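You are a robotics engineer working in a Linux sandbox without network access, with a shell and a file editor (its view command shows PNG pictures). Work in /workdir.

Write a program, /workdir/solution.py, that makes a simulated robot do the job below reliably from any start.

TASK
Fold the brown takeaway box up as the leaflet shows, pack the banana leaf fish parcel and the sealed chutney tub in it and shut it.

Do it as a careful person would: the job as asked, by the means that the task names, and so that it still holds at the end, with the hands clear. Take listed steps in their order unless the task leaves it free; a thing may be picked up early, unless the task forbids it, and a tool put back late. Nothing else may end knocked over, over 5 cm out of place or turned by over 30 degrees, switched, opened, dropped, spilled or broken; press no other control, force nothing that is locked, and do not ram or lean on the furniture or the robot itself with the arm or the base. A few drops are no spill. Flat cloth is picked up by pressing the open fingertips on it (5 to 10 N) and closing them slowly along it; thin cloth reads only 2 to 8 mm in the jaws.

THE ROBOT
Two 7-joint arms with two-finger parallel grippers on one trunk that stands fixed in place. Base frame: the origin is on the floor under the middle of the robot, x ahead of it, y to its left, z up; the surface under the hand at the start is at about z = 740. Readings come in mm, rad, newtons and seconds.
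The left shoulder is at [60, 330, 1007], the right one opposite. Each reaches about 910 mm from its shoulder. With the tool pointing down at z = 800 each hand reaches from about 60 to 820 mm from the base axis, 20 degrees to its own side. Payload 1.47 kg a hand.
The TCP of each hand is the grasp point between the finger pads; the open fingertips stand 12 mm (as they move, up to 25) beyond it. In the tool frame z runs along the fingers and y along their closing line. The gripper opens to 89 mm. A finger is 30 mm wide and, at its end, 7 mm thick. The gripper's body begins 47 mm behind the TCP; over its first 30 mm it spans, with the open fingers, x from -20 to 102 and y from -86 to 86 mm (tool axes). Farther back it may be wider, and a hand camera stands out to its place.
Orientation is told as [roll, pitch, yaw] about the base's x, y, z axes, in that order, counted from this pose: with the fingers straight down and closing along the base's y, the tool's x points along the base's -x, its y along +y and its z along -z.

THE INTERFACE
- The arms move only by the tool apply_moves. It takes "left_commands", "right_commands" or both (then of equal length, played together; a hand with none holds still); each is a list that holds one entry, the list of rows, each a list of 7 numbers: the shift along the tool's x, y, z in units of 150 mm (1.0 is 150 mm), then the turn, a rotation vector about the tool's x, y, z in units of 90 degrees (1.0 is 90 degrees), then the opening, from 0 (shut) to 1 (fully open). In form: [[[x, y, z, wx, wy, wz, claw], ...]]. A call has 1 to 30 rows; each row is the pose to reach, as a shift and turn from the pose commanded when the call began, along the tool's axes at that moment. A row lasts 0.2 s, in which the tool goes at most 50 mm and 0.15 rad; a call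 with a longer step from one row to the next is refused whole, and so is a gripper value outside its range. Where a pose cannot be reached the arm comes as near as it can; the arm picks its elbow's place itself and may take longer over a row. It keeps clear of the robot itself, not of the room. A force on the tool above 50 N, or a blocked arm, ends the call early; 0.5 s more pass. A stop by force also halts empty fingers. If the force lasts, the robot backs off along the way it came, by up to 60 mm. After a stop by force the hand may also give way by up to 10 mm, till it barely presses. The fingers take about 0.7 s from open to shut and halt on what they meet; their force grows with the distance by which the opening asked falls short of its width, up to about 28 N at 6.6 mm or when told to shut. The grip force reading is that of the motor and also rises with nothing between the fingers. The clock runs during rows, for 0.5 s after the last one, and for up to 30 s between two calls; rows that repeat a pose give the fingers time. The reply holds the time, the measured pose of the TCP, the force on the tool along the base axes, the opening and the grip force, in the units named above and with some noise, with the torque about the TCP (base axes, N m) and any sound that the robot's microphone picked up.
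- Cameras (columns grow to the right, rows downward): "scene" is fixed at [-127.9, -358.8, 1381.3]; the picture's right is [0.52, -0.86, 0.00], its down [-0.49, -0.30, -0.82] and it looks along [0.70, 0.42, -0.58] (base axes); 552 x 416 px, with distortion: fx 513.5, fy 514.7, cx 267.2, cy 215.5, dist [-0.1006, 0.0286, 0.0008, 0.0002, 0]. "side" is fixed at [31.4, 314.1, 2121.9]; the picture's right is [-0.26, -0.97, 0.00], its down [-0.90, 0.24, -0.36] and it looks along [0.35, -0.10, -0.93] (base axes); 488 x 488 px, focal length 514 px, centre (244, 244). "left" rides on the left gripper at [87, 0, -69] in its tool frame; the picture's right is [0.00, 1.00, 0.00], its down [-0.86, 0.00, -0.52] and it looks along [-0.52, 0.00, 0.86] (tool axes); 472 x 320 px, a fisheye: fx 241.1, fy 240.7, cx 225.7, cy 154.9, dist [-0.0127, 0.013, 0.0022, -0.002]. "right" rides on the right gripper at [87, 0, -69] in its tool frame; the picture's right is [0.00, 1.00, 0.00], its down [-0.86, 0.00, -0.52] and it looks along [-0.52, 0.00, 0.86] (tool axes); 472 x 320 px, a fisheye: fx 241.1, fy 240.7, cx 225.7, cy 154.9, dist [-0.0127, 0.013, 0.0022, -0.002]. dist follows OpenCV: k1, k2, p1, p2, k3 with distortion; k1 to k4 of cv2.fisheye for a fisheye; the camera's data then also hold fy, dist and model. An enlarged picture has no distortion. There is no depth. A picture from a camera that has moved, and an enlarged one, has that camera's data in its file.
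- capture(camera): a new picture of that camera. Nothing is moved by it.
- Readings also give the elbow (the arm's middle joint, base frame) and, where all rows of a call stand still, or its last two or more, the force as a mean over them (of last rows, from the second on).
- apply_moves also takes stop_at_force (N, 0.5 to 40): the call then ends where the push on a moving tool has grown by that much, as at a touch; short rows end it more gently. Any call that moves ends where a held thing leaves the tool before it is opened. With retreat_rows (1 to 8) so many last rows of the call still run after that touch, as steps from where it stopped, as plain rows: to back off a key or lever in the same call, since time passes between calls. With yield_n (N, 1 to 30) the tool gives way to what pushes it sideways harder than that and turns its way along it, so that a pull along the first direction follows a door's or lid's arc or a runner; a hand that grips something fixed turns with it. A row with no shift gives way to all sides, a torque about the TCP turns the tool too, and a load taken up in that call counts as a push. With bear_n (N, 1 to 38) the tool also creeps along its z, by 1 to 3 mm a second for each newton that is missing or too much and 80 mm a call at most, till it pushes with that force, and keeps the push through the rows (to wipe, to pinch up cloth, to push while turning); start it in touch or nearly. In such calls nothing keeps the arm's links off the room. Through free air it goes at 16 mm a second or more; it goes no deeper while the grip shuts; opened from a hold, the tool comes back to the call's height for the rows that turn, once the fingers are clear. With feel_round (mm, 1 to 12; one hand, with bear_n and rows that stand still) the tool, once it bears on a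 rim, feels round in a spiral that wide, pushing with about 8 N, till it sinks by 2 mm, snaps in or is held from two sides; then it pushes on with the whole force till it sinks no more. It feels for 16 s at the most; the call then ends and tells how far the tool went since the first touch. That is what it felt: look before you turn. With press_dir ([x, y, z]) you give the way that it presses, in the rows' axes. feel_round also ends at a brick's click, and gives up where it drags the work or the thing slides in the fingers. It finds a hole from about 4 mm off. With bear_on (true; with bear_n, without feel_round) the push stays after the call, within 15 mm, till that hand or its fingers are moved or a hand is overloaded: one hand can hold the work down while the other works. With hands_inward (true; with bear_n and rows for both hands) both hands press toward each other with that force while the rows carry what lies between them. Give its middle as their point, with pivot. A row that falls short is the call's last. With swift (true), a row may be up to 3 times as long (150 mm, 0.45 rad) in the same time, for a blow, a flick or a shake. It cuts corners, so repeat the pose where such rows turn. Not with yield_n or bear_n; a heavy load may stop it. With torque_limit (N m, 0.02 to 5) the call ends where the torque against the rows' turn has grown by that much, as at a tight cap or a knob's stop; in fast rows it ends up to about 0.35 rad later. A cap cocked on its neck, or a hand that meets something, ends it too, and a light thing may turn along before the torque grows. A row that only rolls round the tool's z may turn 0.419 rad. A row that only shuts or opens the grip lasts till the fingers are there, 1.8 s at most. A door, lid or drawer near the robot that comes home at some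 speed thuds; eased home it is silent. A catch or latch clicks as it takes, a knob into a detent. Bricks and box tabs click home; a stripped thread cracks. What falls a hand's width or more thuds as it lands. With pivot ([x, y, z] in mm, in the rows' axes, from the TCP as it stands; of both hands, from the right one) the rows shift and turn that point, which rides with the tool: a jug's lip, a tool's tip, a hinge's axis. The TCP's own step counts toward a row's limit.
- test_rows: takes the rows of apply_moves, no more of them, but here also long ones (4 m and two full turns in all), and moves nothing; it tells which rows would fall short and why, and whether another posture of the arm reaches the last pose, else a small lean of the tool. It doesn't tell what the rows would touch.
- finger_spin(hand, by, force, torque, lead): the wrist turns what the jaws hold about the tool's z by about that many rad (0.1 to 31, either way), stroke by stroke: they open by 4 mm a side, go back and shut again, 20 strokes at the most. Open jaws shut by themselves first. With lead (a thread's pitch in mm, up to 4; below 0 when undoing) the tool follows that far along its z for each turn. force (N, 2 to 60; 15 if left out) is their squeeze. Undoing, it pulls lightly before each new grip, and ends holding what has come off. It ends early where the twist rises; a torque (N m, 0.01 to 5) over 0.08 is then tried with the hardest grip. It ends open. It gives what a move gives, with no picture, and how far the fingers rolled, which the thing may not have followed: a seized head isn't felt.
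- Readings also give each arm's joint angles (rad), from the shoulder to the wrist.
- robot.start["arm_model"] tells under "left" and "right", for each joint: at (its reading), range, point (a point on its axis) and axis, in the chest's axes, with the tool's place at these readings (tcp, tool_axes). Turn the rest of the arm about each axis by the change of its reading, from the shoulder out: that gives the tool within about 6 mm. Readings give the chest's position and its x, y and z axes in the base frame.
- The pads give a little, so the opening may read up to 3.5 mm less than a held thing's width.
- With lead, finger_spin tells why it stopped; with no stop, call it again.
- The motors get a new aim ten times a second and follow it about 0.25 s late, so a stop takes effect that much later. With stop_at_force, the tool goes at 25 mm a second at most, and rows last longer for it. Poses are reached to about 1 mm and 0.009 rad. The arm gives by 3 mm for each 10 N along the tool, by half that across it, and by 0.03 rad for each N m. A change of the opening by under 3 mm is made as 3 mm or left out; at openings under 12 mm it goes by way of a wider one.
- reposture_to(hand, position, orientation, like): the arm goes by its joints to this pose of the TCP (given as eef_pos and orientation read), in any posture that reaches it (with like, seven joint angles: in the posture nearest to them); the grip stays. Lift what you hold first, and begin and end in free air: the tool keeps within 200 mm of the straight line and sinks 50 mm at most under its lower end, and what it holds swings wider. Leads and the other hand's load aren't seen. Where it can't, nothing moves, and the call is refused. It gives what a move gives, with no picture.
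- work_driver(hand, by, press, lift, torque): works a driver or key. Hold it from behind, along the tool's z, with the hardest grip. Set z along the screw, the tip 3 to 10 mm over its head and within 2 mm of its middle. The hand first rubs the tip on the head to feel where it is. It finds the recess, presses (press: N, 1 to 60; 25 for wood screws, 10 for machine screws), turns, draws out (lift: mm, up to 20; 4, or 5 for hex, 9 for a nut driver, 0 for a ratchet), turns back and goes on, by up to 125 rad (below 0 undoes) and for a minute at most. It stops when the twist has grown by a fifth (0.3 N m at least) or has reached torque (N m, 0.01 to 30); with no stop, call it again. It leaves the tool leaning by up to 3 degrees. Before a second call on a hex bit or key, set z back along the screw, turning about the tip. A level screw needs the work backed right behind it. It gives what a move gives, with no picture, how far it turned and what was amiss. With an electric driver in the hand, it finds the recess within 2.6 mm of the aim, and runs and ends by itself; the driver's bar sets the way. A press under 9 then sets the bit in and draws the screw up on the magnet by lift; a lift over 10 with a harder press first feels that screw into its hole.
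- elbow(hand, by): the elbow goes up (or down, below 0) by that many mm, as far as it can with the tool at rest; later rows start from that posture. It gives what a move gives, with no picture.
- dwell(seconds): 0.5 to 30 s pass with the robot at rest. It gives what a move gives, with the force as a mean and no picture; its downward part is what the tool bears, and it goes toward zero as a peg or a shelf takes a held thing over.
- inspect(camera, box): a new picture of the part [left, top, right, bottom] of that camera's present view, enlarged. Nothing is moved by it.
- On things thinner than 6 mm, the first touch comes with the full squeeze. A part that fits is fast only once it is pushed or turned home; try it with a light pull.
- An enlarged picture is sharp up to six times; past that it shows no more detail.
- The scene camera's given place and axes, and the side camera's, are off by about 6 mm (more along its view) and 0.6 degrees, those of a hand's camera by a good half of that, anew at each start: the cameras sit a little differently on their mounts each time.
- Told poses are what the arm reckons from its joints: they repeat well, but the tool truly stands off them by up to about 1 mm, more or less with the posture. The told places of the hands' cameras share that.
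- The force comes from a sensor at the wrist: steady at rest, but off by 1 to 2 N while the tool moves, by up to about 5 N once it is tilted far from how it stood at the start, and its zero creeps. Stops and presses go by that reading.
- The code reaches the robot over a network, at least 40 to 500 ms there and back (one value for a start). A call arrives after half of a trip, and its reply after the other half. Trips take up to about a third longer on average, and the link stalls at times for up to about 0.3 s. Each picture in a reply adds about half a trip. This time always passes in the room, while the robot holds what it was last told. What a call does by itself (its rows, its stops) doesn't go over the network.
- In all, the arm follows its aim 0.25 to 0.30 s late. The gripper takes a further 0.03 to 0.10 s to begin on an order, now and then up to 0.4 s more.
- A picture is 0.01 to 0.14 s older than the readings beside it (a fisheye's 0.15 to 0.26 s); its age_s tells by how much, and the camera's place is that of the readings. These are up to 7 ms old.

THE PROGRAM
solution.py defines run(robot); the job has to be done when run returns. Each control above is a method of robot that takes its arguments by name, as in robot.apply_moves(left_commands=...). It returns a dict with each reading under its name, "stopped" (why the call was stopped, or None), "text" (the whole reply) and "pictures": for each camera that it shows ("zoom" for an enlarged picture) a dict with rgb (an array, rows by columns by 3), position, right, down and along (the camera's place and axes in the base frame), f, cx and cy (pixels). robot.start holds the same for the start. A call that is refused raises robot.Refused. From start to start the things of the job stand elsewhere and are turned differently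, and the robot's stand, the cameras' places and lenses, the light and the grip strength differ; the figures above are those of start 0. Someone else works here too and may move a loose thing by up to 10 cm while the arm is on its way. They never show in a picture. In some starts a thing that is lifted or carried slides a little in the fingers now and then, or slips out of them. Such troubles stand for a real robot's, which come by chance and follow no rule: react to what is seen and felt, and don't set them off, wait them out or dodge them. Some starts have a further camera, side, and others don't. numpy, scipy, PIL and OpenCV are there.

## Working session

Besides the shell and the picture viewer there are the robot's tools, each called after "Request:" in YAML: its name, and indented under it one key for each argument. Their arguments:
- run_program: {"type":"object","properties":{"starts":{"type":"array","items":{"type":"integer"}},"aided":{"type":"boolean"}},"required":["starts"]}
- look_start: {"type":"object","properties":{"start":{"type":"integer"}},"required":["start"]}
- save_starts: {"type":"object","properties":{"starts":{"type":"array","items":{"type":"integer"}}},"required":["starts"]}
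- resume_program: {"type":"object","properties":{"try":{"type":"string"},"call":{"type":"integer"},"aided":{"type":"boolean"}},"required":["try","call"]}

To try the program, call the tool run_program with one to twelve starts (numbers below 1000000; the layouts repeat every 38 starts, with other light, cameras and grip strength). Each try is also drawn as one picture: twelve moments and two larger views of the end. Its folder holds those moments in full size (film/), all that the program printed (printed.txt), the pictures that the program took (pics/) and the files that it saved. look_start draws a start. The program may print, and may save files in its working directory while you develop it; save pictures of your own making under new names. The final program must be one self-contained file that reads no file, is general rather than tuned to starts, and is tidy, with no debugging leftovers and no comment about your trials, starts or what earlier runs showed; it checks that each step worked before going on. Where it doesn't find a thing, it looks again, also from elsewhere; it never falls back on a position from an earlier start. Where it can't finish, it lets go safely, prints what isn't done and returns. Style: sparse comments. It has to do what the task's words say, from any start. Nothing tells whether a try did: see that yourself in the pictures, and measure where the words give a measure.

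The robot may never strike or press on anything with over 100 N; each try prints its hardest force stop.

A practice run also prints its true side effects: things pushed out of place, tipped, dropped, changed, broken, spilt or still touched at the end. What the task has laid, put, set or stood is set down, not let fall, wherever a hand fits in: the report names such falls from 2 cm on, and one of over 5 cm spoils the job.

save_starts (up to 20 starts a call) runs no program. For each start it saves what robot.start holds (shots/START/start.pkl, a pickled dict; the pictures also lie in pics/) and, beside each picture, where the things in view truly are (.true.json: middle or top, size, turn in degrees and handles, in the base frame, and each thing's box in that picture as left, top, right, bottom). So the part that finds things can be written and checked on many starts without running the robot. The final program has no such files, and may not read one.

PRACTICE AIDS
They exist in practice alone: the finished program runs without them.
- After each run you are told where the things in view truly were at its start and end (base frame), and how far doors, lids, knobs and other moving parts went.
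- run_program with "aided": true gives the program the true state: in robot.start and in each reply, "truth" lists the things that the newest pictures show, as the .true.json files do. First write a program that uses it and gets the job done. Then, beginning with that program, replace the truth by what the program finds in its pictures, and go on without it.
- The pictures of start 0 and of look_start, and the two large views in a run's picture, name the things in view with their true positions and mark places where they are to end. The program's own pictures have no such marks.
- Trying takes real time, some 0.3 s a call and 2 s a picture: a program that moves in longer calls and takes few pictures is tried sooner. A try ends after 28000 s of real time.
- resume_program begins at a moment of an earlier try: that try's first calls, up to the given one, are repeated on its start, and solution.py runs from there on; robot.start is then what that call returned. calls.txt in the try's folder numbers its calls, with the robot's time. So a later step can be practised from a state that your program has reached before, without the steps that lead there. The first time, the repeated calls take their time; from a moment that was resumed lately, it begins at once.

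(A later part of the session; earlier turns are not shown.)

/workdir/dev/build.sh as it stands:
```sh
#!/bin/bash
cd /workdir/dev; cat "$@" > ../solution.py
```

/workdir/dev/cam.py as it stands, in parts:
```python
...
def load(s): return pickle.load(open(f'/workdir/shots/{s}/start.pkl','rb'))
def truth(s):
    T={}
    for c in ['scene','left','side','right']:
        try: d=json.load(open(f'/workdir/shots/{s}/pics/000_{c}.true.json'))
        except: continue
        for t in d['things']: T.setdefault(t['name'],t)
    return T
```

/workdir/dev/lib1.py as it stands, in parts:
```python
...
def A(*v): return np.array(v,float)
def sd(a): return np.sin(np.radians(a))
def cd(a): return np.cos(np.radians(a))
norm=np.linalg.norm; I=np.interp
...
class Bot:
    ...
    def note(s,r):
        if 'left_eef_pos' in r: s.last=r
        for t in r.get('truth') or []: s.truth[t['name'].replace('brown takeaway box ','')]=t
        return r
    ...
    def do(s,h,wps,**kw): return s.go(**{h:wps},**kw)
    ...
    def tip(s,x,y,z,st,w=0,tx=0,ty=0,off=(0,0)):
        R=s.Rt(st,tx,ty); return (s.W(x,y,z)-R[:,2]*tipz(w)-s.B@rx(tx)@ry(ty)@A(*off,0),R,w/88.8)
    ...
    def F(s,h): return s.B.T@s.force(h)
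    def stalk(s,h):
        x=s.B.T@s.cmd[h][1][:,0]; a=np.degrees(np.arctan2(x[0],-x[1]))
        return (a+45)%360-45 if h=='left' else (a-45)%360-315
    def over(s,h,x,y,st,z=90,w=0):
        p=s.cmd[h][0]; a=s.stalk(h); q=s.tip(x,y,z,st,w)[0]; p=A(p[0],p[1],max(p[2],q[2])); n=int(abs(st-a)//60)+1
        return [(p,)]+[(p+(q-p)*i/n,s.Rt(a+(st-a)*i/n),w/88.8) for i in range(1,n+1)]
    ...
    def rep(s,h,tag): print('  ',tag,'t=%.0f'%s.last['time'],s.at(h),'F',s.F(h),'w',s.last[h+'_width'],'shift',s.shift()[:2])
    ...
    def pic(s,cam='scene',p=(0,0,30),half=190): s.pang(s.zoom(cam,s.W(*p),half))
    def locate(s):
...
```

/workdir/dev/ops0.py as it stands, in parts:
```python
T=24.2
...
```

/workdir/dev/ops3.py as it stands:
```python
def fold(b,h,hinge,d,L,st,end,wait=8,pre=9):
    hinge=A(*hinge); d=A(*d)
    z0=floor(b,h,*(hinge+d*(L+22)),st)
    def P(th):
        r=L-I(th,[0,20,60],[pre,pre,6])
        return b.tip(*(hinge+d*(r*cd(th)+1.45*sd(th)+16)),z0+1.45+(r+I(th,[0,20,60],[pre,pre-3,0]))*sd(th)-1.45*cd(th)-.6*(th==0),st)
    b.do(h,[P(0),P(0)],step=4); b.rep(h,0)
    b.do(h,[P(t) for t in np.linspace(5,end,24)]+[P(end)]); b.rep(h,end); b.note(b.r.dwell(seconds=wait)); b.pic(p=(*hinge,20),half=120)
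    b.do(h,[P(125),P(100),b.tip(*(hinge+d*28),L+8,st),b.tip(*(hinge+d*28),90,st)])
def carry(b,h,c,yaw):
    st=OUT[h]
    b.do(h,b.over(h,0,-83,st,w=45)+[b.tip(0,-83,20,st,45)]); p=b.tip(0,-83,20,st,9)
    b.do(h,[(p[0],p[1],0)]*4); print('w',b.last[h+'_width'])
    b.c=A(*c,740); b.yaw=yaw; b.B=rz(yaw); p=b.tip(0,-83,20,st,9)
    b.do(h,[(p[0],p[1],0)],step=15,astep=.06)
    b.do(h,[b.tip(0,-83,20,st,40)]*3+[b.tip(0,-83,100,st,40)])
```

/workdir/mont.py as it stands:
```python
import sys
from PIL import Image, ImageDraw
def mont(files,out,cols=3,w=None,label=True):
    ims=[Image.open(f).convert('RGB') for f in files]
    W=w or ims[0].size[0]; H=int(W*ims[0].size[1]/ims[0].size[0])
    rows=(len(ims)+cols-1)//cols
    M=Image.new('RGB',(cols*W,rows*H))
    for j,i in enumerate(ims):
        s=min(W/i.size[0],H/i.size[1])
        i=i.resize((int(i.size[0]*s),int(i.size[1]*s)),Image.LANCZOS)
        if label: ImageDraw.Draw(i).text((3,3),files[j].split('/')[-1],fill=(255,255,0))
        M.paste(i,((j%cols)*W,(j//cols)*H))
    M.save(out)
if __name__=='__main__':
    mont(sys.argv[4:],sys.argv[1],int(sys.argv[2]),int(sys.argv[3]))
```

Request:
resume_program:
  try: "040_start28"
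  call: 230
  aided: true

```text
start 28: the program ran to its end; ended at 513 s after 19 calls; force stops 0; side effects: fish box front is still touched; fish box inner is still touched; picture: runs/042_start28/film.png
truly, at the start (base frame, mm): brown takeaway box middle [394.0, 131.0, 741.0], turned -92.0 degrees; banana leaf fish parcel middle [328.0, -192.0, 758.0], turned 137.0 degrees; brown takeaway box inside top [396.0, 131.0, 743.0], turned -92.0 degrees; sealed chutney tub middle [393.0, -122.0, 760.0], turned 137.0 degrees; small steel tray middle [352.0, -166.0, 746.0], turned 137.0 degrees; brown takeaway box back wall middle [506.0, 127.0, 741.0], turned to -0.0 degrees (shut 90.0, open 0.0); brown takeaway box right back ear middle [501.0, 4.0, 741.0], turned to 0.0 degrees (shut 90.0, open 0.0); brown takeaway box right side middle [390.0, 7.0, 741.0], turned to 0.0 degrees (shut 90.0, open 0.0); brown takeaway box left side middle [398.0, 255.0, 741.0], turned to 0.0 degrees (shut 90.0, open 0.0); brown takeaway box left back ear middle [509.0, 251.0, 741.0], turned to 0.0 degrees (shut 90.0, open 0.0); brown takeaway box front wall middle [282.0, 135.0, 741.0], turned to -0.0 degrees (shut 90.0, open 0.0); brown takeaway box left front ear middle [286.0, 259.0, 741.0], turned to -0.0 degrees (shut 90.0, open 0.0); brown takeaway box lid middle [612.0, 124.0, 741.0], turned to 0.0 degrees (shut 90.0, open 0.0); brown takeaway box wall top middle [254.0, 136.0, 741.0], turned to -0.0 degrees (shut 90.0, open 0.0); brown takeaway box right front ear middle [277.0, 11.0, 741.0], turned to -0.0 degrees (shut 90.0, open 0.0); brown takeaway box right lid wing middle [612.0, 10.0, 741.0], turned to 0.0 degrees (shut 90.0, open 0.0)
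truly, at the end (base frame, mm): brown takeaway box middle [327.0, 104.0, 742.0], turned -88.0 degrees; banana leaf fish parcel middle [328.0, -192.0, 758.0], turned 137.0 degrees; brown takeaway box inside top [328.0, 104.0, 743.0], turned -88.0 degrees; sealed chutney tub middle [393.0, -122.0, 760.0], turned 137.0 degrees; brown takeaway box right front ear middle [245.0, 32.0, 767.0], turned to 89.6 degrees (shut 90.0, open 0.0); brown takeaway box wall top middle [243.0, 101.0, 792.0], turned to 87.6 degrees (shut 90.0, open 0.0); brown takeaway box inner wall middle [246.0, 102.0, 767.0], turned to 92.9 degrees (shut 90.0, open 0.0); brown takeaway box front wall middle [240.0, 101.0, 767.0], turned to 89.5 degrees (shut 90.0, open 0.0); brown takeaway box left lid wing middle [505.0, 204.0, 840.0], turned to 88.7 degrees (shut 90.0, open 0.0); brown takeaway box right side middle [330.0, 5.0, 767.0], turned to 89.7 degrees (shut 90.0, open 0.0); brown takeaway box lid middle [517.0, 109.0, 823.0], turned to -1.8 degrees (shut 90.0, open 0.0); brown takeaway box lid flap middle [568.0, 111.0, 889.0], turned to 91.0 degrees (shut 90.0, open 0.0); brown takeaway box left back ear middle [410.0, 178.0, 767.0], turned to 85.6 degrees (shut 90.0, open 0.0); brown takeaway box right back ear middle [414.0, 35.0, 767.0], turned to 85.8 degrees (shut 90.0, open 0.0); brown takeaway box left side middle [324.0, 203.0, 767.0], turned to 89.6 degrees (shut 90.0, open 0.0); brown takeaway box back wall middle [433.0, 107.0, 757.0], turned to 39.4 degrees (shut 90.0, open 0.0)
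truly, parts that move: brown takeaway box back wall turns from 90 (shut) to 0 (open) degrees: -0 at the start, -0 to 89.8 on the way, 39.4 at the end; brown takeaway box right back ear turns from 90 (shut) to 0 (open) degrees: 0 at the start, 0 to 89.6 on the way, 85.8 at the end; brown takeaway box right side turns from 90 (shut) to 0 (open) degrees: 0 at the start, 0 to 89.8 on the way, 89.7 at the end; brown takeaway box left side turns from 90 (shut) to 0 (open) degrees: 0 at the start, 0 to 89.8 on the way, 89.6 at the end; brown takeaway box left back ear turns from 90 (shut) to 0 (open) degrees: 0 at the start, 0 to 89.6 on the way, 85.6 at the end; brown takeaway box front wall turns from 90 (shut) to 0 (open) degrees: -0 at the start, -0 to 90.5 on the way, 89.5 at the end; brown takeaway box left front ear turns from 90 (shut) to 0 (open) degrees: -0 at the start, -0 to -0 on the way, -0 at the end; brown takeaway box lid turns from 90 (shut) to 0 (open) degrees: 0 at the start, -7 to 4.5 on the way, -1.8 at the end
    326,104,742 y-88 t0 FW=89 IW=92 LBE=83 LF=91 LLW=88 LS=89 RBE=83 RFE=89 RLW=90 RS=89 WT=88
   hold t=478 [ 54.4 -83.5  20.3] F [-0.2  0.2  0. ] w 9.4 shift [0. 0.]
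   0 t=489 [-94.4 193.5  16. ] F [-0.2 -0.2 -0.1] w 2.8 shift [0. 0.]
    326,104,742 y-88 t0 FW=89 IW=92 LBE=83 LF=91 LLW=90 LS=89 RBE=83 RFE=89 RS=89 WT=87
   30 t=492 [-95.6 173.2  67.6] F [-2.   3.8 -2.1] w 2.8 shift [0. 0.]
    325,105,745 y-88 t2 BW=21 FW=90 IW=92 L=4 LBE=83 LF=91 LLW=89 LS=89 RBE=83 RFE=90 RS=89 WT=87
   60 t=495 [-97.2 128.9 103.3] F [-1.5  4.7 -1.8] w 3.1 shift [0. 0.]
    323,105,744 y-88 t1 BW=57 FW=90 IW=92 L=-3 LBE=87 LF=91 LLW=89 LS=89 RBE=87 RFE=90 RS=89 WT=87
   88 t=498 [-95.8  75.9 111.6] F [-1.2  3.4 -1.5] w 3.1 shift [0. 0.]
    323,104,743 y-88 t1 BW=89 FW=90 IW=92 L=-7 LBE=89 LF=91 LLW=89 LS=89 RBE=89 RFE=89 RS=89 WT=87
   50 t=510 [-94.8 143.6  93.5] F [ 0.3  0.7 -0.8] w 2.8 shift [0. 0.]
    327,104,742 y-88 t0 BW=39 FW=89 IW=92 L=-1 LBE=85 LF=91 LLW=88 LS=89 RBE=85 RFE=89 RS=89 WT=87
```

```bash
cd /workdir/dev
tail -3 ../runs/042_start28/calls.txt | cut -c1-150
cat > e20.py <<'E'
def run(robot):
    b=Bot(robot); b.locate()
    h='left'; X=-30; st=180
    b.do(h,[b.tip(-94,120,220,0,36)]); b.do(h,b.over(h,X,290,st,200)+[b.tip(X,290,110,st)])
    def P(th): return b.tip(X,86.6+212*cd(th)+1.45*sd(th)+16,212*sd(th)-25,st)
    for seg in ((38,42,46,50,55,60),(65,70,75,80,85,90)):
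        b.do(h,[P(t) for t in seg]); b.rep(h,seg[-1]); b.pic(p=(0,150,100),half=220)
    def Q(d,r=140): return b.tip(X,86.6-r*sd(d)+1.45*cd(d)+16*I(d,[80,90],[1,1]),51.45+r*cd(d)+1.45*sd(d),st)
    b.do(h,[Q(d) for d in (4,8,12,16,20,24)]); b.rep(h,24); b.pic(p=(0,50,100),half=220)
    g='right'
    b.do(g,[b.tip(55,-83,20,-270,30)]*3+[b.tip(55,-83,65,-270,30),b.tip(190,-100,100,-270,30)])
    for seg in ((28,32,36,40,45),(50,55,60),(65,70),(73,76),(79,82),(85,88),(90,91)):
        b.do(h,[Q(d) for d in seg],step=10); b.rep(h,seg[-1]); b.pic(p=(0,0,50),half=160)
        assert norm(b.F(h))<20
    b.note(b.r.dwell(seconds=8))
    b.do(h,[b.tip(X,-37,150,st)]); b.pic(p=(0,0,50),half=160)
    b.note(b.r.dwell(seconds=3)); b.pic(p=(0,0,50),half=160)
E
./build.sh lib1.py ops2.py ops3.py e20.py
```

```text
247 510.3 s apply_moves
248 512.5 s apply_moves
249 512.6 s inspect
```

Request:
resume_program:
  try: "042_start28"
  call: 249
  aided: true

```text
start 28: the program crashed; ended at 537 s after 16 calls; force stops 0; side effects: fish box lid is still touched; fish box flap is still touched; picture: runs/043_start28/film.png
truly, at the start (base frame, mm): brown takeaway box middle [394.0, 131.0, 741.0], turned -92.0 degrees; banana leaf fish parcel middle [328.0, -192.0, 758.0], turned 137.0 degrees; brown takeaway box inside top [396.0, 131.0, 743.0], turned -92.0 degrees; sealed chutney tub middle [393.0, -122.0, 760.0], turned 137.0 degrees; small steel tray middle [352.0, -166.0, 746.0], turned 137.0 degrees; brown takeaway box back wall middle [506.0, 127.0, 741.0], turned to -0.0 degrees (shut 90.0, open 0.0); brown takeaway box right back ear middle [501.0, 4.0, 741.0], turned to 0.0 degrees (shut 90.0, open 0.0); brown takeaway box right side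 middle [390.0, 7.0, 741.0], turned to 0.0 degrees (shut 90.0, open 0.0); brown takeaway box left side middle [398.0, 255.0, 741.0], turned to 0.0 degrees (shut 90.0, open 0.0); brown takeaway box left back ear middle [509.0, 251.0, 741.0], turned to 0.0 degrees (shut 90.0, open 0.0); brown takeaway box front wall middle [282.0, 135.0, 741.0], turned to -0.0 degrees (shut 90.0, open 0.0); brown takeaway box left front ear middle [286.0, 259.0, 741.0], turned to -0.0 degrees (shut 90.0, open 0.0); brown takeaway box lid middle [612.0, 124.0, 741.0], turned to 0.0 degrees (shut 90.0, open 0.0); brown takeaway box wall top middle [254.0, 136.0, 741.0], turned to -0.0 degrees (shut 90.0, open 0.0); brown takeaway box right front ear middle [277.0, 11.0, 741.0], turned to -0.0 degrees (shut 90.0, open 0.0); brown takeaway box right lid wing middle [612.0, 10.0, 741.0], turned to 0.0 degrees (shut 90.0, open 0.0)
truly, at the end (base frame, mm): brown takeaway box middle [220.0, 81.0, 741.0], turned -78.0 degrees; banana leaf fish parcel middle [328.0, -192.0, 758.0], turned 137.0 degrees; brown takeaway box inside top [222.0, 82.0, 743.0], turned -78.0 degrees; sealed chutney tub middle [393.0, -122.0, 760.0], turned 137.0 degrees; brown takeaway box lid middle [308.0, 100.0, 872.0], turned to 13.5 degrees (shut 90.0, open 0.0); brown takeaway box lid flap middle [284.0, 95.0, 948.0], turned to 99.8 degrees (shut 90.0, open 0.0); brown takeaway box left lid wing middle [270.0, 189.0, 874.0], turned to 88.6 degrees (shut 90.0, open 0.0); brown takeaway box right lid wing middle [309.0, 4.0, 874.0], turned to 90.2 degrees (shut 90.0, open 0.0); brown takeaway box right side middle [241.0, -16.0, 767.0], turned to 89.7 degrees (shut 90.0, open 0.0); brown takeaway box back wall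 middle [309.0, 100.0, 766.0], turned to 80.2 degrees (shut 90.0, open 0.0); brown takeaway box left back ear middle [288.0, 168.0, 767.0], turned to 88.9 degrees (shut 90.0, open 0.0); brown takeaway box right back ear middle [317.0, 29.0, 766.0], turned to 89.0 degrees (shut 90.0, open 0.0); small steel tray middle [352.0, -166.0, 746.0], turned 137.0 degrees; brown takeaway box left side middle [200.0, 178.0, 767.0], turned to 89.5 degrees (shut 90.0, open 0.0); brown takeaway box wall top middle [139.0, 64.0, 792.0], turned to 86.7 degrees (shut 90.0, open 0.0); brown takeaway box inner wall middle [142.0, 65.0, 767.0], turned to 92.4 degrees (shut 90.0, open 0.0)
truly, parts that move: brown takeaway box back wall turns from 90 (shut) to 0 (open) degrees: -0 at the start, -0 to 90.5 on the way, 80.2 at the end; brown takeaway box right back ear turns from 90 (shut) to 0 (open) degrees: 0 at the start, 0 to 90 on the way, 89 at the end; brown takeaway box right side turns from 90 (shut) to 0 (open) degrees: 0 at the start, 0 to 89.8 on the way, 89.7 at the end; brown takeaway box left side turns from 90 (shut) to 0 (open) degrees: 0 at the start, 0 to 89.8 on the way, 89.5 at the end; brown takeaway box left back ear turns from 90 (shut) to 0 (open) degrees: 0 at the start, 0 to 89.6 on the way, 88.9 at the end; brown takeaway box front wall turns from 90 (shut) to 0 (open) degrees: -0 at the start, -0 to 90.5 on the way, 89.7 at the end; brown takeaway box left front ear turns from 90 (shut) to 0 (open) degrees: -0 at the start, -0 to -0 on the way, -0 at the end; brown takeaway box lid turns from 90 (shut) to 0 (open) degrees: 0 at the start, -7 to 22.3 on the way, 13.5 at the end
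    327,104,742 y-88 t0 BW=39 FW=89 IW=92 L=-1 LBE=85 LF=91 LLW=88 LS=89 RBE=85 RFE=89 RS=89 WT=87
   60 t=524 [-30.  209.8 158.1] F [ 0.3  0.7 -0.8] w 0.0 shift [0. 0.]
    327,104,742 y-88 t0 BW=58 FW=89 IW=92 L=1 LF=91 LLW=88 LS=89 RBE=87 RFE=89 RLW=90 RS=89 WT=87
   90 t=526 [-30.1 104.  186.4] F [ 0.   1.1 -0.7] w 0.0 shift [0. 0.]
    327,104,742 y-88 t0 BW=85 FW=89 IW=92 L=5 LF=91 LLW=88 LS=89 RBE=89 RFE=89 RLW=90 RS=89 WT=87
   24 t=529 [-29.7  47.4 179.7] F [0.4 1.5 0.2] w 0.0 shift [0. 0.]
    326,104,742 y-88 t0 BW=90 FW=89 IW=93 L=22 LF=91 LLW=88 LS=89 RBE=90 RFE=89 RLW=90 RS=89 WT=87
   45 t=534 [-29.5   4.6 150.9] F [-0.3  0.5 -0.5] w 0.0 shift [0. 0.]
    223,83,742 y-79 t0 BW=77 L=12 LBE=88 LF=91 LLW=88 LS=89 RBE=88 RFE=89 RLW=90 RS=89 WT=86
   60 t=536 [-25.6  -8.  143.3] F [-9.1  5.4 35.3] w 0.0 shift [0. 0.]
    220,82,741 y-78 t0 BW=80 L=13 LBE=88 LF=99 LLW=88 LS=89 RBE=89 RFE=89 RLW=90 RS=89 WT=86
Traceback (most recent call last):
  File "solution.py", line 219, in run
    assert norm(b.F(h))<20
           ^^^^^^^^^^^^^^^
AssertionError
```

```bash
cd /workdir/dev
python3 - <<'E'
import json
for t in json.load(open('../shots/28/pics/000_side.true.json')):
    if 'takeaway box ' not in t['name'] or 'inside' in t['name']: print(t)
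E
cat > e21.py <<'E'
def pack(b,h,name,X,w0,ws):
    t=b.truth[name]; c=A(*t['centre'][:2],749); yaw=t['yaw']
    cur=b.stalk(h); st=(yaw+90-b.yaw-90+90)
    st=min((st+180*k for k in range(-4,3)),key=lambda a:abs(a+230))
    q=b.B.T@(c-b.c); print(name,q,st)
    b.do(h,b.over(h,q[0],q[1],st,110,w0)); b.pic(p=q,half=100)
    b.do(h,[b.tip(q[0],q[1],q[2],st,w0)]*2,step=20); p=b.tip(*q,st,52)
    for w in ws:
        r=b.do(h,[(p[0],p[1],w/88.8)]*3); print('   ask',w,r[h+'_width'],r[h+'_grip_force'],b.F(h))
    b.pic(p=q,half=70)
    f0=b.note(b.r.dwell(seconds=.5))[h+'_ft_force']
    b.do(h,[(p[0]+A(0,0,100),)],step=20); r=b.note(b.r.dwell(seconds=.5)); print('   load',np.array(r[h+'_ft_force'])-f0,r[h+'_width'],r[h+'_grip_force'])
    g=b.grip[h]; s2=-270
    b.do(h,[(a[0],a[1] if len(a)>1 else None,g) for a in b.over(h,X,0,s2,109,52)],step=30)
    p=b.tip(X,0,8,s2,52)
    b.do(h,[(p[0],p[1],g)]*2,step=15); b.rep(h,'down')
    b.do(h,[(p[0],p[1],64/88.8)]*3+[(p[0]+A(0,0,100),)]); b.pic(p=(0,0,20),half=150)
def run(robot):
    b=Bot(robot); b.locate()
    h='left'; X=-30; st=180
    b.do(h,[b.tip(-94,120,220,0,36)]); b.do(h,b.over(h,X,290,st,200))
    g='right'
    b.do(g,[b.tip(55,-83,20,-270,30)]*3+[b.tip(55,-83,110,-270,30)])
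    pack(b,g,'banana leaf fish parcel',-32,76,(60,57,54,51,48))
    pack(b,g,'sealed chutney tub',52,76,(58,55,52,49))
E
./build.sh lib1.py ops2.py ops3.py e21.py
```

```text
Traceback (most recent call last):
  File "<stdin>", line 3, in <module>
TypeError: string indices must be integers, not 'str'
```

```bash
cd /workdir/dev; python3 - <<'E'
import json
d=json.load(open('../shots/28/pics/000_side.true.json'))
print(list(d))
for k,v in d.items():
    if isinstance(v,list):
        for t in v:
            if isinstance(t,dict) and ('takeaway box ' not in t['name'] or 'inside' in t['name']): print(t)
E
```

```text
['time_s', 'things']
{'name': 'brown takeaway box', 'centre': [394.0, 131.0, 741.0], 'size': [198.0, 173.0, 3.0], 'yaw': -92.0, 'tilt': 0, 'foot_top_z': [740.0, 743.0], 'box': [209, 216, 311, 305]}
{'name': 'banana leaf fish parcel', 'centre': [328.0, -192.0, 758.0], 'size': [52.0, 100.0, 28.0], 'yaw': 137.0, 'tilt': 0, 'foot_top_z': [744.0, 772.0], 'box': [376, 290, 422, 338]}
{'name': 'brown takeaway box inside', 'top': [396.0, 131.0, 743.0], 'size': [171.0, 136.0], 'yaw': -92.0}
{'name': 'sealed chutney tub', 'centre': [393.0, -122.0, 760.0], 'size': [51.0, 51.0, 32.0], 'yaw': 137.0, 'tilt': 0, 'foot_top_z': [744.0, 776.0], 'box': [361, 266, 385, 290]}
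{'name': 'small steel tray', 'centre': [352.0, -166.0, 746.0], 'size': [125.0, 200.0, 13.0], 'yaw': 137.0, 'tilt': 0, 'foot_top_z': [740.0, 753.0], 'box': [341, 254, 436, 352]}
```

```bash
cd /workdir/dev; sed -i 's/st=(yaw+90-b.yaw-90+90)/st=yaw-b.yaw/' e21.py; ./build.sh lib1.py ops2.py ops3.py e21.py
```

```text
(no output)
```

Request:
resume_program:
  try: "042_start28"
  call: 249
  aided: true

```text
start 28: the program ran to its end; ended at 569 s after 36 calls; force stops 0; side effects: banana leaf fish parcel was let fall 2 cm into its place; picture: runs/044_start28/film.png
truly, at the start (base frame, mm): brown takeaway box middle [394.0, 131.0, 741.0], turned -92.0 degrees; banana leaf fish parcel middle [328.0, -192.0, 758.0], turned 137.0 degrees; brown takeaway box inside top [396.0, 131.0, 743.0], turned -92.0 degrees; sealed chutney tub middle [393.0, -122.0, 760.0], turned 137.0 degrees; small steel tray middle [352.0, -166.0, 746.0], turned 137.0 degrees; brown takeaway box back wall middle [506.0, 127.0, 741.0], turned to -0.0 degrees (shut 90.0, open 0.0); brown takeaway box right back ear middle [501.0, 4.0, 741.0], turned to 0.0 degrees (shut 90.0, open 0.0); brown takeaway box right side middle [390.0, 7.0, 741.0], turned to 0.0 degrees (shut 90.0, open 0.0); brown takeaway box left side middle [398.0, 255.0, 741.0], turned to 0.0 degrees (shut 90.0, open 0.0); brown takeaway box left back ear middle [509.0, 251.0, 741.0], turned to 0.0 degrees (shut 90.0, open 0.0); brown takeaway box front wall middle [282.0, 135.0, 741.0], turned to -0.0 degrees (shut 90.0, open 0.0); brown takeaway box left front ear middle [286.0, 259.0, 741.0], turned to -0.0 degrees (shut 90.0, open 0.0); brown takeaway box lid middle [612.0, 124.0, 741.0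], turned to 0.0 degrees (shut 90.0, open 0.0); brown takeaway box wall top middle [254.0, 136.0, 741.0], turned to -0.0 degrees (shut 90.0, open 0.0); brown takeaway box right front ear middle [277.0, 11.0, 741.0], turned to -0.0 degrees (shut 90.0, open 0.0); brown takeaway box right lid wing middle [612.0, 10.0, 741.0], turned to 0.0 degrees (shut 90.0, open 0.0)
truly, at the end (base frame, mm): brown takeaway box middle [326.0, 104.0, 741.0], turned -88.0 degrees; banana leaf fish parcel middle [330.0, -193.0, 758.0], turned 135.0 degrees; brown takeaway box inside top [328.0, 104.0, 743.0], turned -88.0 degrees; sealed chutney tub middle [328.0, 53.0, 759.0], turned -178.0 degrees; brown takeaway box lid flap middle [569.0, 110.0, 887.0], turned to 91.0 degrees (shut 90.0, open 0.0); brown takeaway box right side middle [329.0, 5.0, 767.0], turned to 89.7 degrees (shut 90.0, open 0.0); brown takeaway box wall top middle [243.0, 101.0, 792.0], turned to 86.8 degrees (shut 90.0, open 0.0); brown takeaway box right back ear middle [414.0, 35.0, 767.0], turned to 85.7 degrees (shut 90.0, open 0.0); brown takeaway box inner wall middle [247.0, 102.0, 767.0], turned to 92.4 degrees (shut 90.0, open 0.0); brown takeaway box front wall middle [240.0, 101.0, 767.0], turned to 89.4 degrees (shut 90.0, open 0.0); brown takeaway box back wall middle [433.0, 107.0, 757.0], turned to 38.8 degrees (shut 90.0, open 0.0); brown takeaway box lid middle [517.0, 109.0, 822.0], turned to -1.8 degrees (shut 90.0, open 0.0); brown takeaway box left lid wing middle [505.0, 204.0, 840.0], turned to 88.7 degrees (shut 90.0, open 0.0); brown takeaway box left back ear middle [410.0, 177.0, 767.0], turned to 85.6 degrees (shut 90.0, open 0.0); brown takeaway box left side middle [324.0, 203.0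, 767.0], turned to 89.6 degrees (shut 90.0, open 0.0); brown takeaway box right lid wing middle [511.0, 14.0, 840.0], turned to 90.3 degrees (shut 90.0, open 0.0)
truly, parts that move: brown takeaway box back wall turns from 90 (shut) to 0 (open) degrees: -0 at the start, -0 to 39.4 on the way, 38.8 at the end; brown takeaway box right back ear turns from 90 (shut) to 0 (open) degrees: 0 at the start, 0 to 85.8 on the way, 85.7 at the end; brown takeaway box right side turns from 90 (shut) to 0 (open) degrees: 0 at the start, 0 to 89.7 on the way, 89.7 at the end; brown takeaway box left side turns from 90 (shut) to 0 (open) degrees: 0 at the start, 0 to 89.6 on the way, 89.6 at the end; brown takeaway box left back ear turns from 90 (shut) to 0 (open) degrees: 0 at the start, 0 to 85.6 on the way, 85.6 at the end; brown takeaway box front wall turns from 90 (shut) to 0 (open) degrees: -0 at the start, -0 to 89.5 on the way, 89.4 at the end; brown takeaway box left front ear turns from 90 (shut) to 0 (open) degrees: -0 at the start, -0 to -0 on the way, -0 at the end; brown takeaway box lid turns from 90 (shut) to 0 (open) degrees: 0 at the start, -1.8 to 0 on the way, -1.8 at the end
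    327,104,742 y-88 t0 BW=39 FW=89 IW=92 L=-1 LBE=85 LF=91 LLW=88 LS=89 RBE=85 RFE=89 RS=89 WT=87
banana leaf fish parcel [295.9  -7.9   9. ] -314.7183580016555
    326,104,741 y-88 t0 BW=38 IW=92 L=-1 LBE=85 LF=91 LLW=88 RBE=85 RFE=89 RLW=90 RS=89 WT=86
   ask 60 59.5 0.0 [-0.3  0.4 -0.3]
   ask 57 56.7 0.1 [-0.2  0.2  0. ]
   ask 54 53.5 0.0 [-0.2  0.1  0. ]
   ask 51 51.1 1.6 [-0.1  0.3  0.2]
   ask 48 49.7 5.3 [-0.1  0.5  0.5]
    326,104,741 y-88 t0 BW=38 IW=92 L=-1 LBE=85 LF=91 LLW=88 RBE=85 RFE=89 RLW=90 RS=89 WT=86
  !! ['stopped in row 5 (right hand): the held thing left the tool; the commanded pose is now the measured one']
   load [ 0.1  0.  -0.5] 47.9 0.1
   down t=545 [-31.2  -0.1   8. ] F [ 0.   0.5 -0.1] w 47.9 shift [0. 0.]
    326,104,741 y-88 t0 BW=38 FW=89 IW=92 L=-1 LBE=85 LF=91 LLW=88 LS=89 RBE=85 RFE=89 RS=89 WT=86
sealed chutney tub [227.9  59.2   9. ] -314.7183580016555
    326,104,741 y-88 t0 BW=38 IW=92 L=-1 LBE=85 LF=91 LLW=88 RBE=85 RFE=89 RLW=90 RS=89 WT=86
   ask 58 58.1 0.1 [-0.1  0.5 -0.5]
   ask 55 55.3 0.0 [-0.1  0.3 -0.5]
   ask 52 52.1 0.1 [-0.1  0.5 -0.3]
   ask 49 50.4 22.6 [ 0.   0.4 -0.3]
    326,104,741 y-88 t0 BW=38 FW=89 IW=92 L=-1 LF=91 LLW=88 RBE=85 RFE=89 RLW=90 RS=89 WT=86
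   load [ 0.1 -0.2 -0.2] 50.4 22.3
   down t=567 [51.8 -0.4  7.9] F [ 0.1  0.9 -0.1] w 50.4 shift [0. 0.]
    326,104,741 y-88 t0 BW=38 FW=89 IW=92 L=-1 LBE=85 LF=91 LLW=88 LS=89 RBE=85 RFE=89 RS=89 WT=86
```

```bash
cd /workdir; python3 mont.py pics/a.png 3 600 $(ls runs/044_start28/pics/*zoom*.png | tail -6); cat runs/044_start28/calls.txt | tail -38 | head -20
```

```text
248 512.5 s apply_moves
249 512.6 s inspect
250 512.9 s capture
251 514.2 s apply_moves
252 520.8 s apply_moves
253 522.7 s apply_moves
254 525.2 s apply_moves
255 525.4 s capture
256 525.6 s inspect
257 527.8 s apply_moves
258 529.1 s apply_moves
259 530.4 s apply_moves
260 531.7 s apply_moves
261 533.0 s apply_moves
262 534.5 s apply_moves
263 534.7 s inspect
264 536.0 s dwell
265 537.6 s apply_moves
266 538.8 s dwell
267 542.6 s apply_moves
```

View /workdir/pics/a.png

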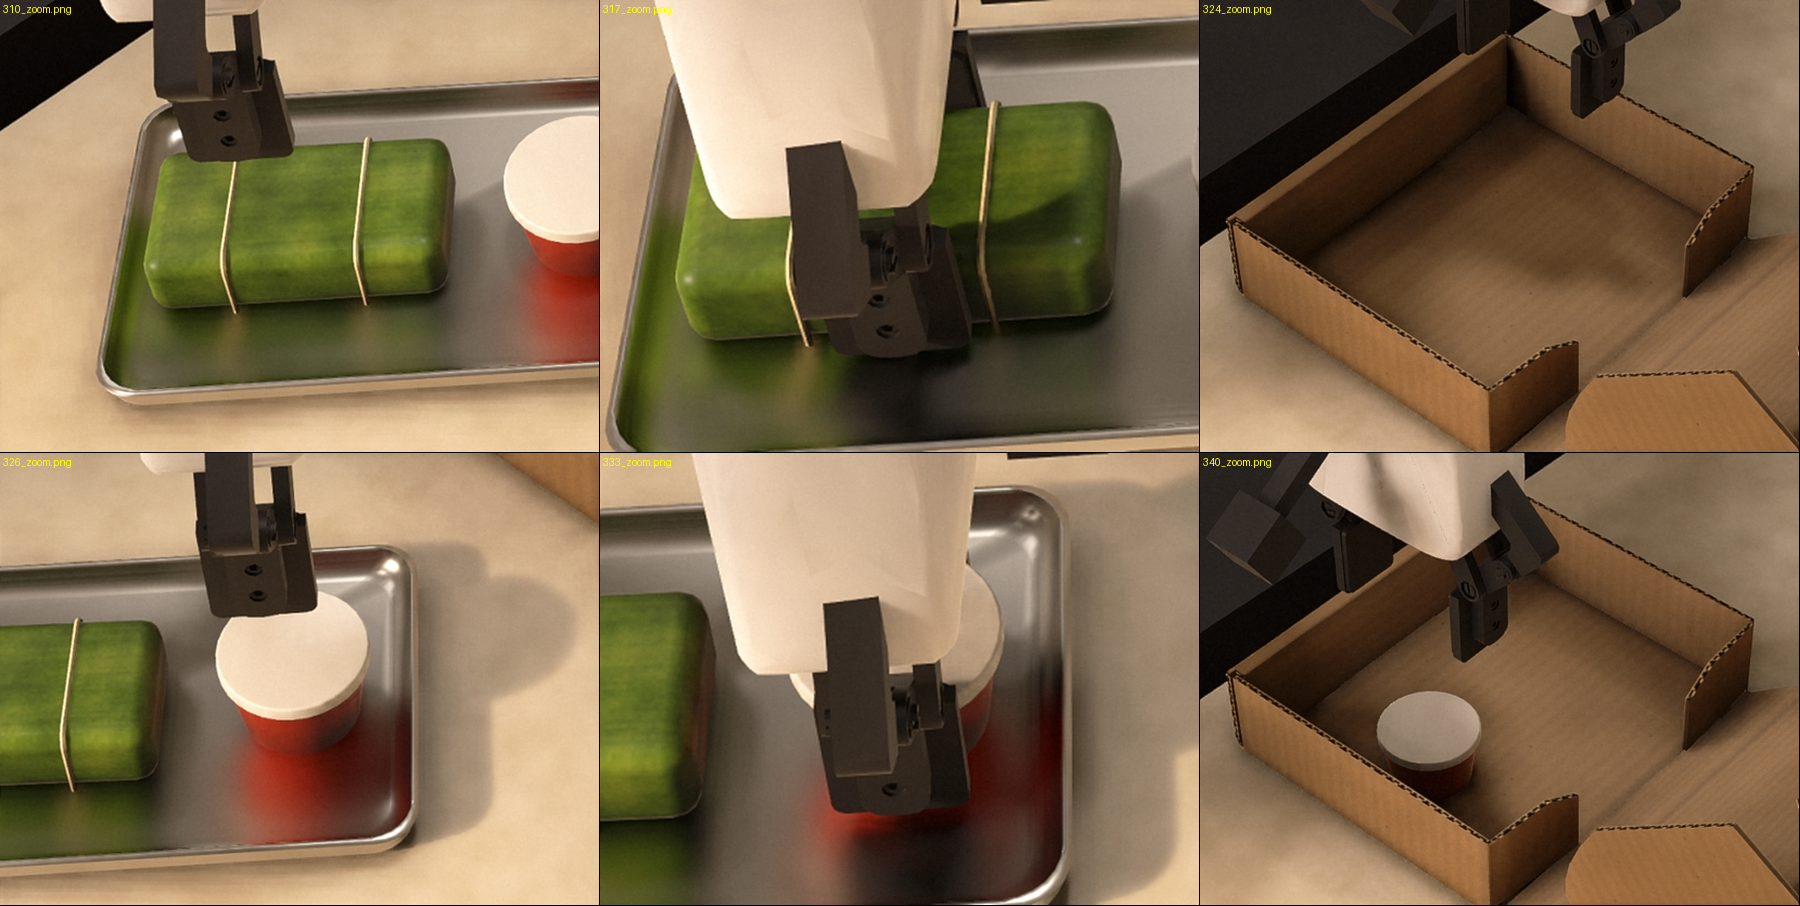

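```bash
cd /workdir/dev; cat > e22.py <<'E'
def run(robot):
    b=Bot(robot); h='right'; b.locate(); b.grip[h]=48/88.8
    p,R=b.cmd[h]
    def rep(t):
        r=b.note(b.r.dwell(seconds=1.5)); print(t,r[h+'_ft_force'],r[h+'_width'],r[h+'_grip_force'])
    def par():
        b.note(b.r.capture(camera='scene')); print('   parcel',b.truth['banana leaf fish parcel']['centre'])
    rep('grip')
    for w in (48,45,42):
        g=w/88.8
        b.do(h,[(p,R,g)]*3); rep(w)
        b.do(h,[(p+A(0,0,10),R,g)],step=3); rep('up10'); par()
        b.do(h,[(p+A(0,0,22),R,g)],step=6); rep('up22'); par()
        b.do(h,[(p,R,g)],step=6); rep('down'); par()
        if w==45: break
    b.do(h,[(p,R,.8)]*3+[(p+A(0,0,80),)]); b.pic(p=b.B.T@(p-b.c)-A(0,0,10),half=70)
E
./build.sh lib1.py ops2.py ops3.py e22.py
```

```text
(no output)
```

Request:
resume_program:
  try: "044_start28"
  call: 262
  aided: true

```text
start 28: the program ran to its end; ended at 570 s after 27 calls; force stops 0; side effects: none; picture: runs/045_start28/film.png
truly, at the start (base frame, mm): brown takeaway box middle [394.0, 131.0, 741.0], turned -92.0 degrees; banana leaf fish parcel middle [328.0, -192.0, 758.0], turned 137.0 degrees; brown takeaway box inside top [396.0, 131.0, 743.0], turned -92.0 degrees; sealed chutney tub middle [393.0, -122.0, 760.0], turned 137.0 degrees; small steel tray middle [352.0, -166.0, 746.0], turned 137.0 degrees; brown takeaway box back wall middle [506.0, 127.0, 741.0], turned to -0.0 degrees (shut 90.0, open 0.0); brown takeaway box right back ear middle [501.0, 4.0, 741.0], turned to 0.0 degrees (shut 90.0, open 0.0); brown takeaway box right side middle [390.0, 7.0, 741.0], turned to 0.0 degrees (shut 90.0, open 0.0); brown takeaway box left side middle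 [398.0, 255.0, 741.0], turned to 0.0 degrees (shut 90.0, open 0.0); brown takeaway box left back ear middle [509.0, 251.0, 741.0], turned to 0.0 degrees (shut 90.0, open 0.0); brown takeaway box front wall middle [282.0, 135.0, 741.0], turned to -0.0 degrees (shut 90.0, open 0.0); brown takeaway box left front ear middle [286.0, 259.0, 741.0], turned to -0.0 degrees (shut 90.0, open 0.0); brown takeaway box lid middle [612.0, 124.0, 741.0], turned to 0.0 degrees (shut 90.0, open 0.0); brown takeaway box wall top middle [254.0, 136.0, 741.0], turned to -0.0 degrees (shut 90.0, open 0.0); brown takeaway box right front ear middle [277.0, 11.0, 741.0], turned to -0.0 degrees (shut 90.0, open 0.0); brown takeaway box right lid wing middle [612.0, 10.0, 741.0], turned to 0.0 degrees (shut 90.0, open 0.0)
truly, at the end (base frame, mm): brown takeaway box middle [326.0, 104.0, 741.0], turned -88.0 degrees; banana leaf fish parcel middle [328.0, -192.0, 758.0], turned 137.0 degrees; brown takeaway box inside top [328.0, 104.0, 743.0], turned -88.0 degrees; sealed chutney tub middle [393.0, -122.0, 760.0], turned 137.0 degrees; brown takeaway box lid flap middle [569.0, 110.0, 887.0], turned to 91.0 degrees (shut 90.0, open 0.0); small steel tray middle [352.0, -166.0, 746.0], turned 137.0 degrees; brown takeaway box lid middle [517.0, 109.0, 822.0], turned to -1.8 degrees (shut 90.0, open 0.0); brown takeaway box left lid wing middle [505.0, 204.0, 840.0], turned to 88.7 degrees (shut 90.0, open 0.0); brown takeaway box right lid wing middle [511.0, 14.0, 840.0], turned to 90.3 degrees (shut 90.0, open 0.0); brown takeaway box right side middle [329.0, 5.0, 767.0], turned to 89.7 degrees (shut 90.0, open 0.0); brown takeaway box right back ear middle [414.0, 35.0, 767.0],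 turned to 85.7 degrees (shut 90.0, open 0.0); brown takeaway box back wall middle [433.0, 107.0, 757.0], turned to 38.8 degrees (shut 90.0, open 0.0); brown takeaway box left back ear middle [410.0, 177.0, 767.0], turned to 85.6 degrees (shut 90.0, open 0.0); brown takeaway box wall top middle [243.0, 101.0, 792.0], turned to 86.8 degrees (shut 90.0, open 0.0); brown takeaway box inner wall middle [247.0, 102.0, 767.0], turned to 92.4 degrees (shut 90.0, open 0.0); brown takeaway box front wall middle [240.0, 101.0, 767.0], turned to 89.4 degrees (shut 90.0, open 0.0)
truly, parts that move: brown takeaway box back wall turns from 90 (shut) to 0 (open) degrees: -0 at the start, -0 to 39.4 on the way, 38.8 at the end; brown takeaway box right back ear turns from 90 (shut) to 0 (open) degrees: 0 at the start, 0 to 85.8 on the way, 85.7 at the end; brown takeaway box right side turns from 90 (shut) to 0 (open) degrees: 0 at the start, 0 to 89.7 on the way, 89.7 at the end; brown takeaway box left side turns from 90 (shut) to 0 (open) degrees: 0 at the start, 0 to 89.6 on the way, 89.6 at the end; brown takeaway box left back ear turns from 90 (shut) to 0 (open) degrees: 0 at the start, 0 to 85.6 on the way, 85.6 at the end; brown takeaway box front wall turns from 90 (shut) to 0 (open) degrees: -0 at the start, -0 to 89.5 on the way, 89.4 at the end; brown takeaway box left front ear turns from 90 (shut) to 0 (open) degrees: -0 at the start, -0 to -0 on the way, -0 at the end; brown takeaway box lid turns from 90 (shut) to 0 (open) degrees: 0 at the start, -1.8 to 0 on the way, -1.8 at the end
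    326,104,741 y-88 t0 BW=38 IW=92 L=-1 LBE=85 LF=91 LLW=88 RBE=85 RFE=89 RLW=90 RS=89 WT=86
grip [0.4, 0.2, 0.5] 49.7 5.4
48 [0.4, 0.1, 0.4] 49.7 4.4
up10 [0.5, 0.1, -1.5] 49.7 4.9
   parcel [327.0, -193.0, 768.0]
up22 [0.4, -0.2, -1.5] 49.7 5.2
   parcel [328.0, -192.0, 780.0]
down [0.7, 0.0, -1.6] 49.7 4.7
   parcel [328.0, -192.0, 758.0]
45 [0.7, 0.2, 0.3] 48.6 9.7
up10 [0.5, 0.1, -1.5] 48.6 9.1
   parcel [328.0, -192.0, 768.0]
up22 [0.7, 0.2, -1.6] 48.6 8.9
   parcel [328.0, -192.0, 780.0]
down [0.7, -0.2, -1.2] 48.3 8.9
   parcel [328.0, -192.0, 758.0]
    326,104,741 y-88 t0 BW=38 IW=92 L=-1 LBE=85 LF=91 LLW=88 RBE=85 RFE=89 RLW=90 RS=89 WT=86
```

```bash
cd /workdir/dev
cat > e23.py <<'E'
def pack(b,h,name,X,w0,ws):
    t=b.truth[name]; c=A(*t['centre'][:2],749); yaw=t['yaw']
    st=yaw-b.yaw
    st=min((st+180*k for k in range(-4,3)),key=lambda a:abs(a+230))
    q=b.B.T@(c-b.c); print(name,q,st)
    b.do(h,b.over(h,q[0],q[1],st,70,w0))
    b.do(h,[b.tip(q[0],q[1],q[2],st,w0)]*2,step=20); p=b.tip(*q,st,52)
    for w in ws:
        r=b.do(h,[(p[0],p[1],w/88.8)]*3); print('   ask',w,r[h+'_width'],r[h+'_grip_force'],b.F(h))
    b.do(h,[(p[0]+A(0,0,k),) for k in (2,6,13,23,35,47,57,63,66)]); r=b.note(b.r.dwell(seconds=.5)); print('   load',r[h+'_ft_force'],r[h+'_width'],r[h+'_grip_force'])
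    g=b.grip[h]; s2=-270
    b.do(h,[(a[0],a[1] if len(a)>1 else None,g) for a in b.over(h,X,0,s2,75,52)],step=15)
    p=b.tip(X,0,8,s2,52)
    b.do(h,[(p[0],p[1],g)]*2,step=10); b.rep(h,'down')
    b.do(h,[(p[0],p[1],64/88.8)]*3+[(p[0]+A(0,0,80),)])
def run(robot):
    b=Bot(robot); b.locate(); g='right'
    pack(b,g,'banana leaf fish parcel',-32,76,(54,45))
    pack(b,g,'sealed chutney tub',52,76,(54,46))
    b.do(g,[b.tip(55,-83,80,-270,30),b.tip(55,-83,20,-270,30)]); p=b.tip(55,-83,20,-270,9)
    b.do(g,[(p[0],p[1],0)]*4)
    h='left'; X=-10; st=180
    b.do(h,[b.tip(X,290,110,st)])
    def P(th): return b.tip(X,86.6+212*cd(th)+1.45*sd(th)+16,212*sd(th)-25,st)
    b.do(h,[P(t) for t in (38,42,46,50,55,60,65,70,75,80,85,90)])
    def Q(d,r=140): return b.tip(X,86.6-r*sd(d)+1.45*cd(d)+16,51.45+r*cd(d)+1.45*sd(d),st)
    b.do(h,[Q(d) for d in (4,8,12,16,20,24,27)]); b.rep(h,27); b.pic(p=(0,50,100),half=220)
    b.do(g,[b.tip(55,-83,20,-270,30)]*3+[b.tip(55,-83,65,-270,30),b.tip(190,-100,100,-270,30)])
    for seg in ((30,33,36,40,45),(50,55,60),(65,70),(73,76),(79,82),(85,88),(90,91)):
        b.do(h,[Q(d) for d in seg],step=10); b.rep(h,seg[-1]); b.pic(p=(0,0,50),half=160)
        assert norm(b.F(h))<20
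    b.note(b.r.dwell(seconds=8))
    b.do(h,[b.tip(X,-37,150,st)]); b.pic(p=(0,0,50),half=160)
    b.note(b.r.dwell(seconds=3)); b.pic(p=(0,0,50),half=160)
E
./build.sh lib1.py ops2.py ops3.py e23.py; tail -1 ../runs/045_start28/calls.txt
```

```text
289 569.5 s inspect
```

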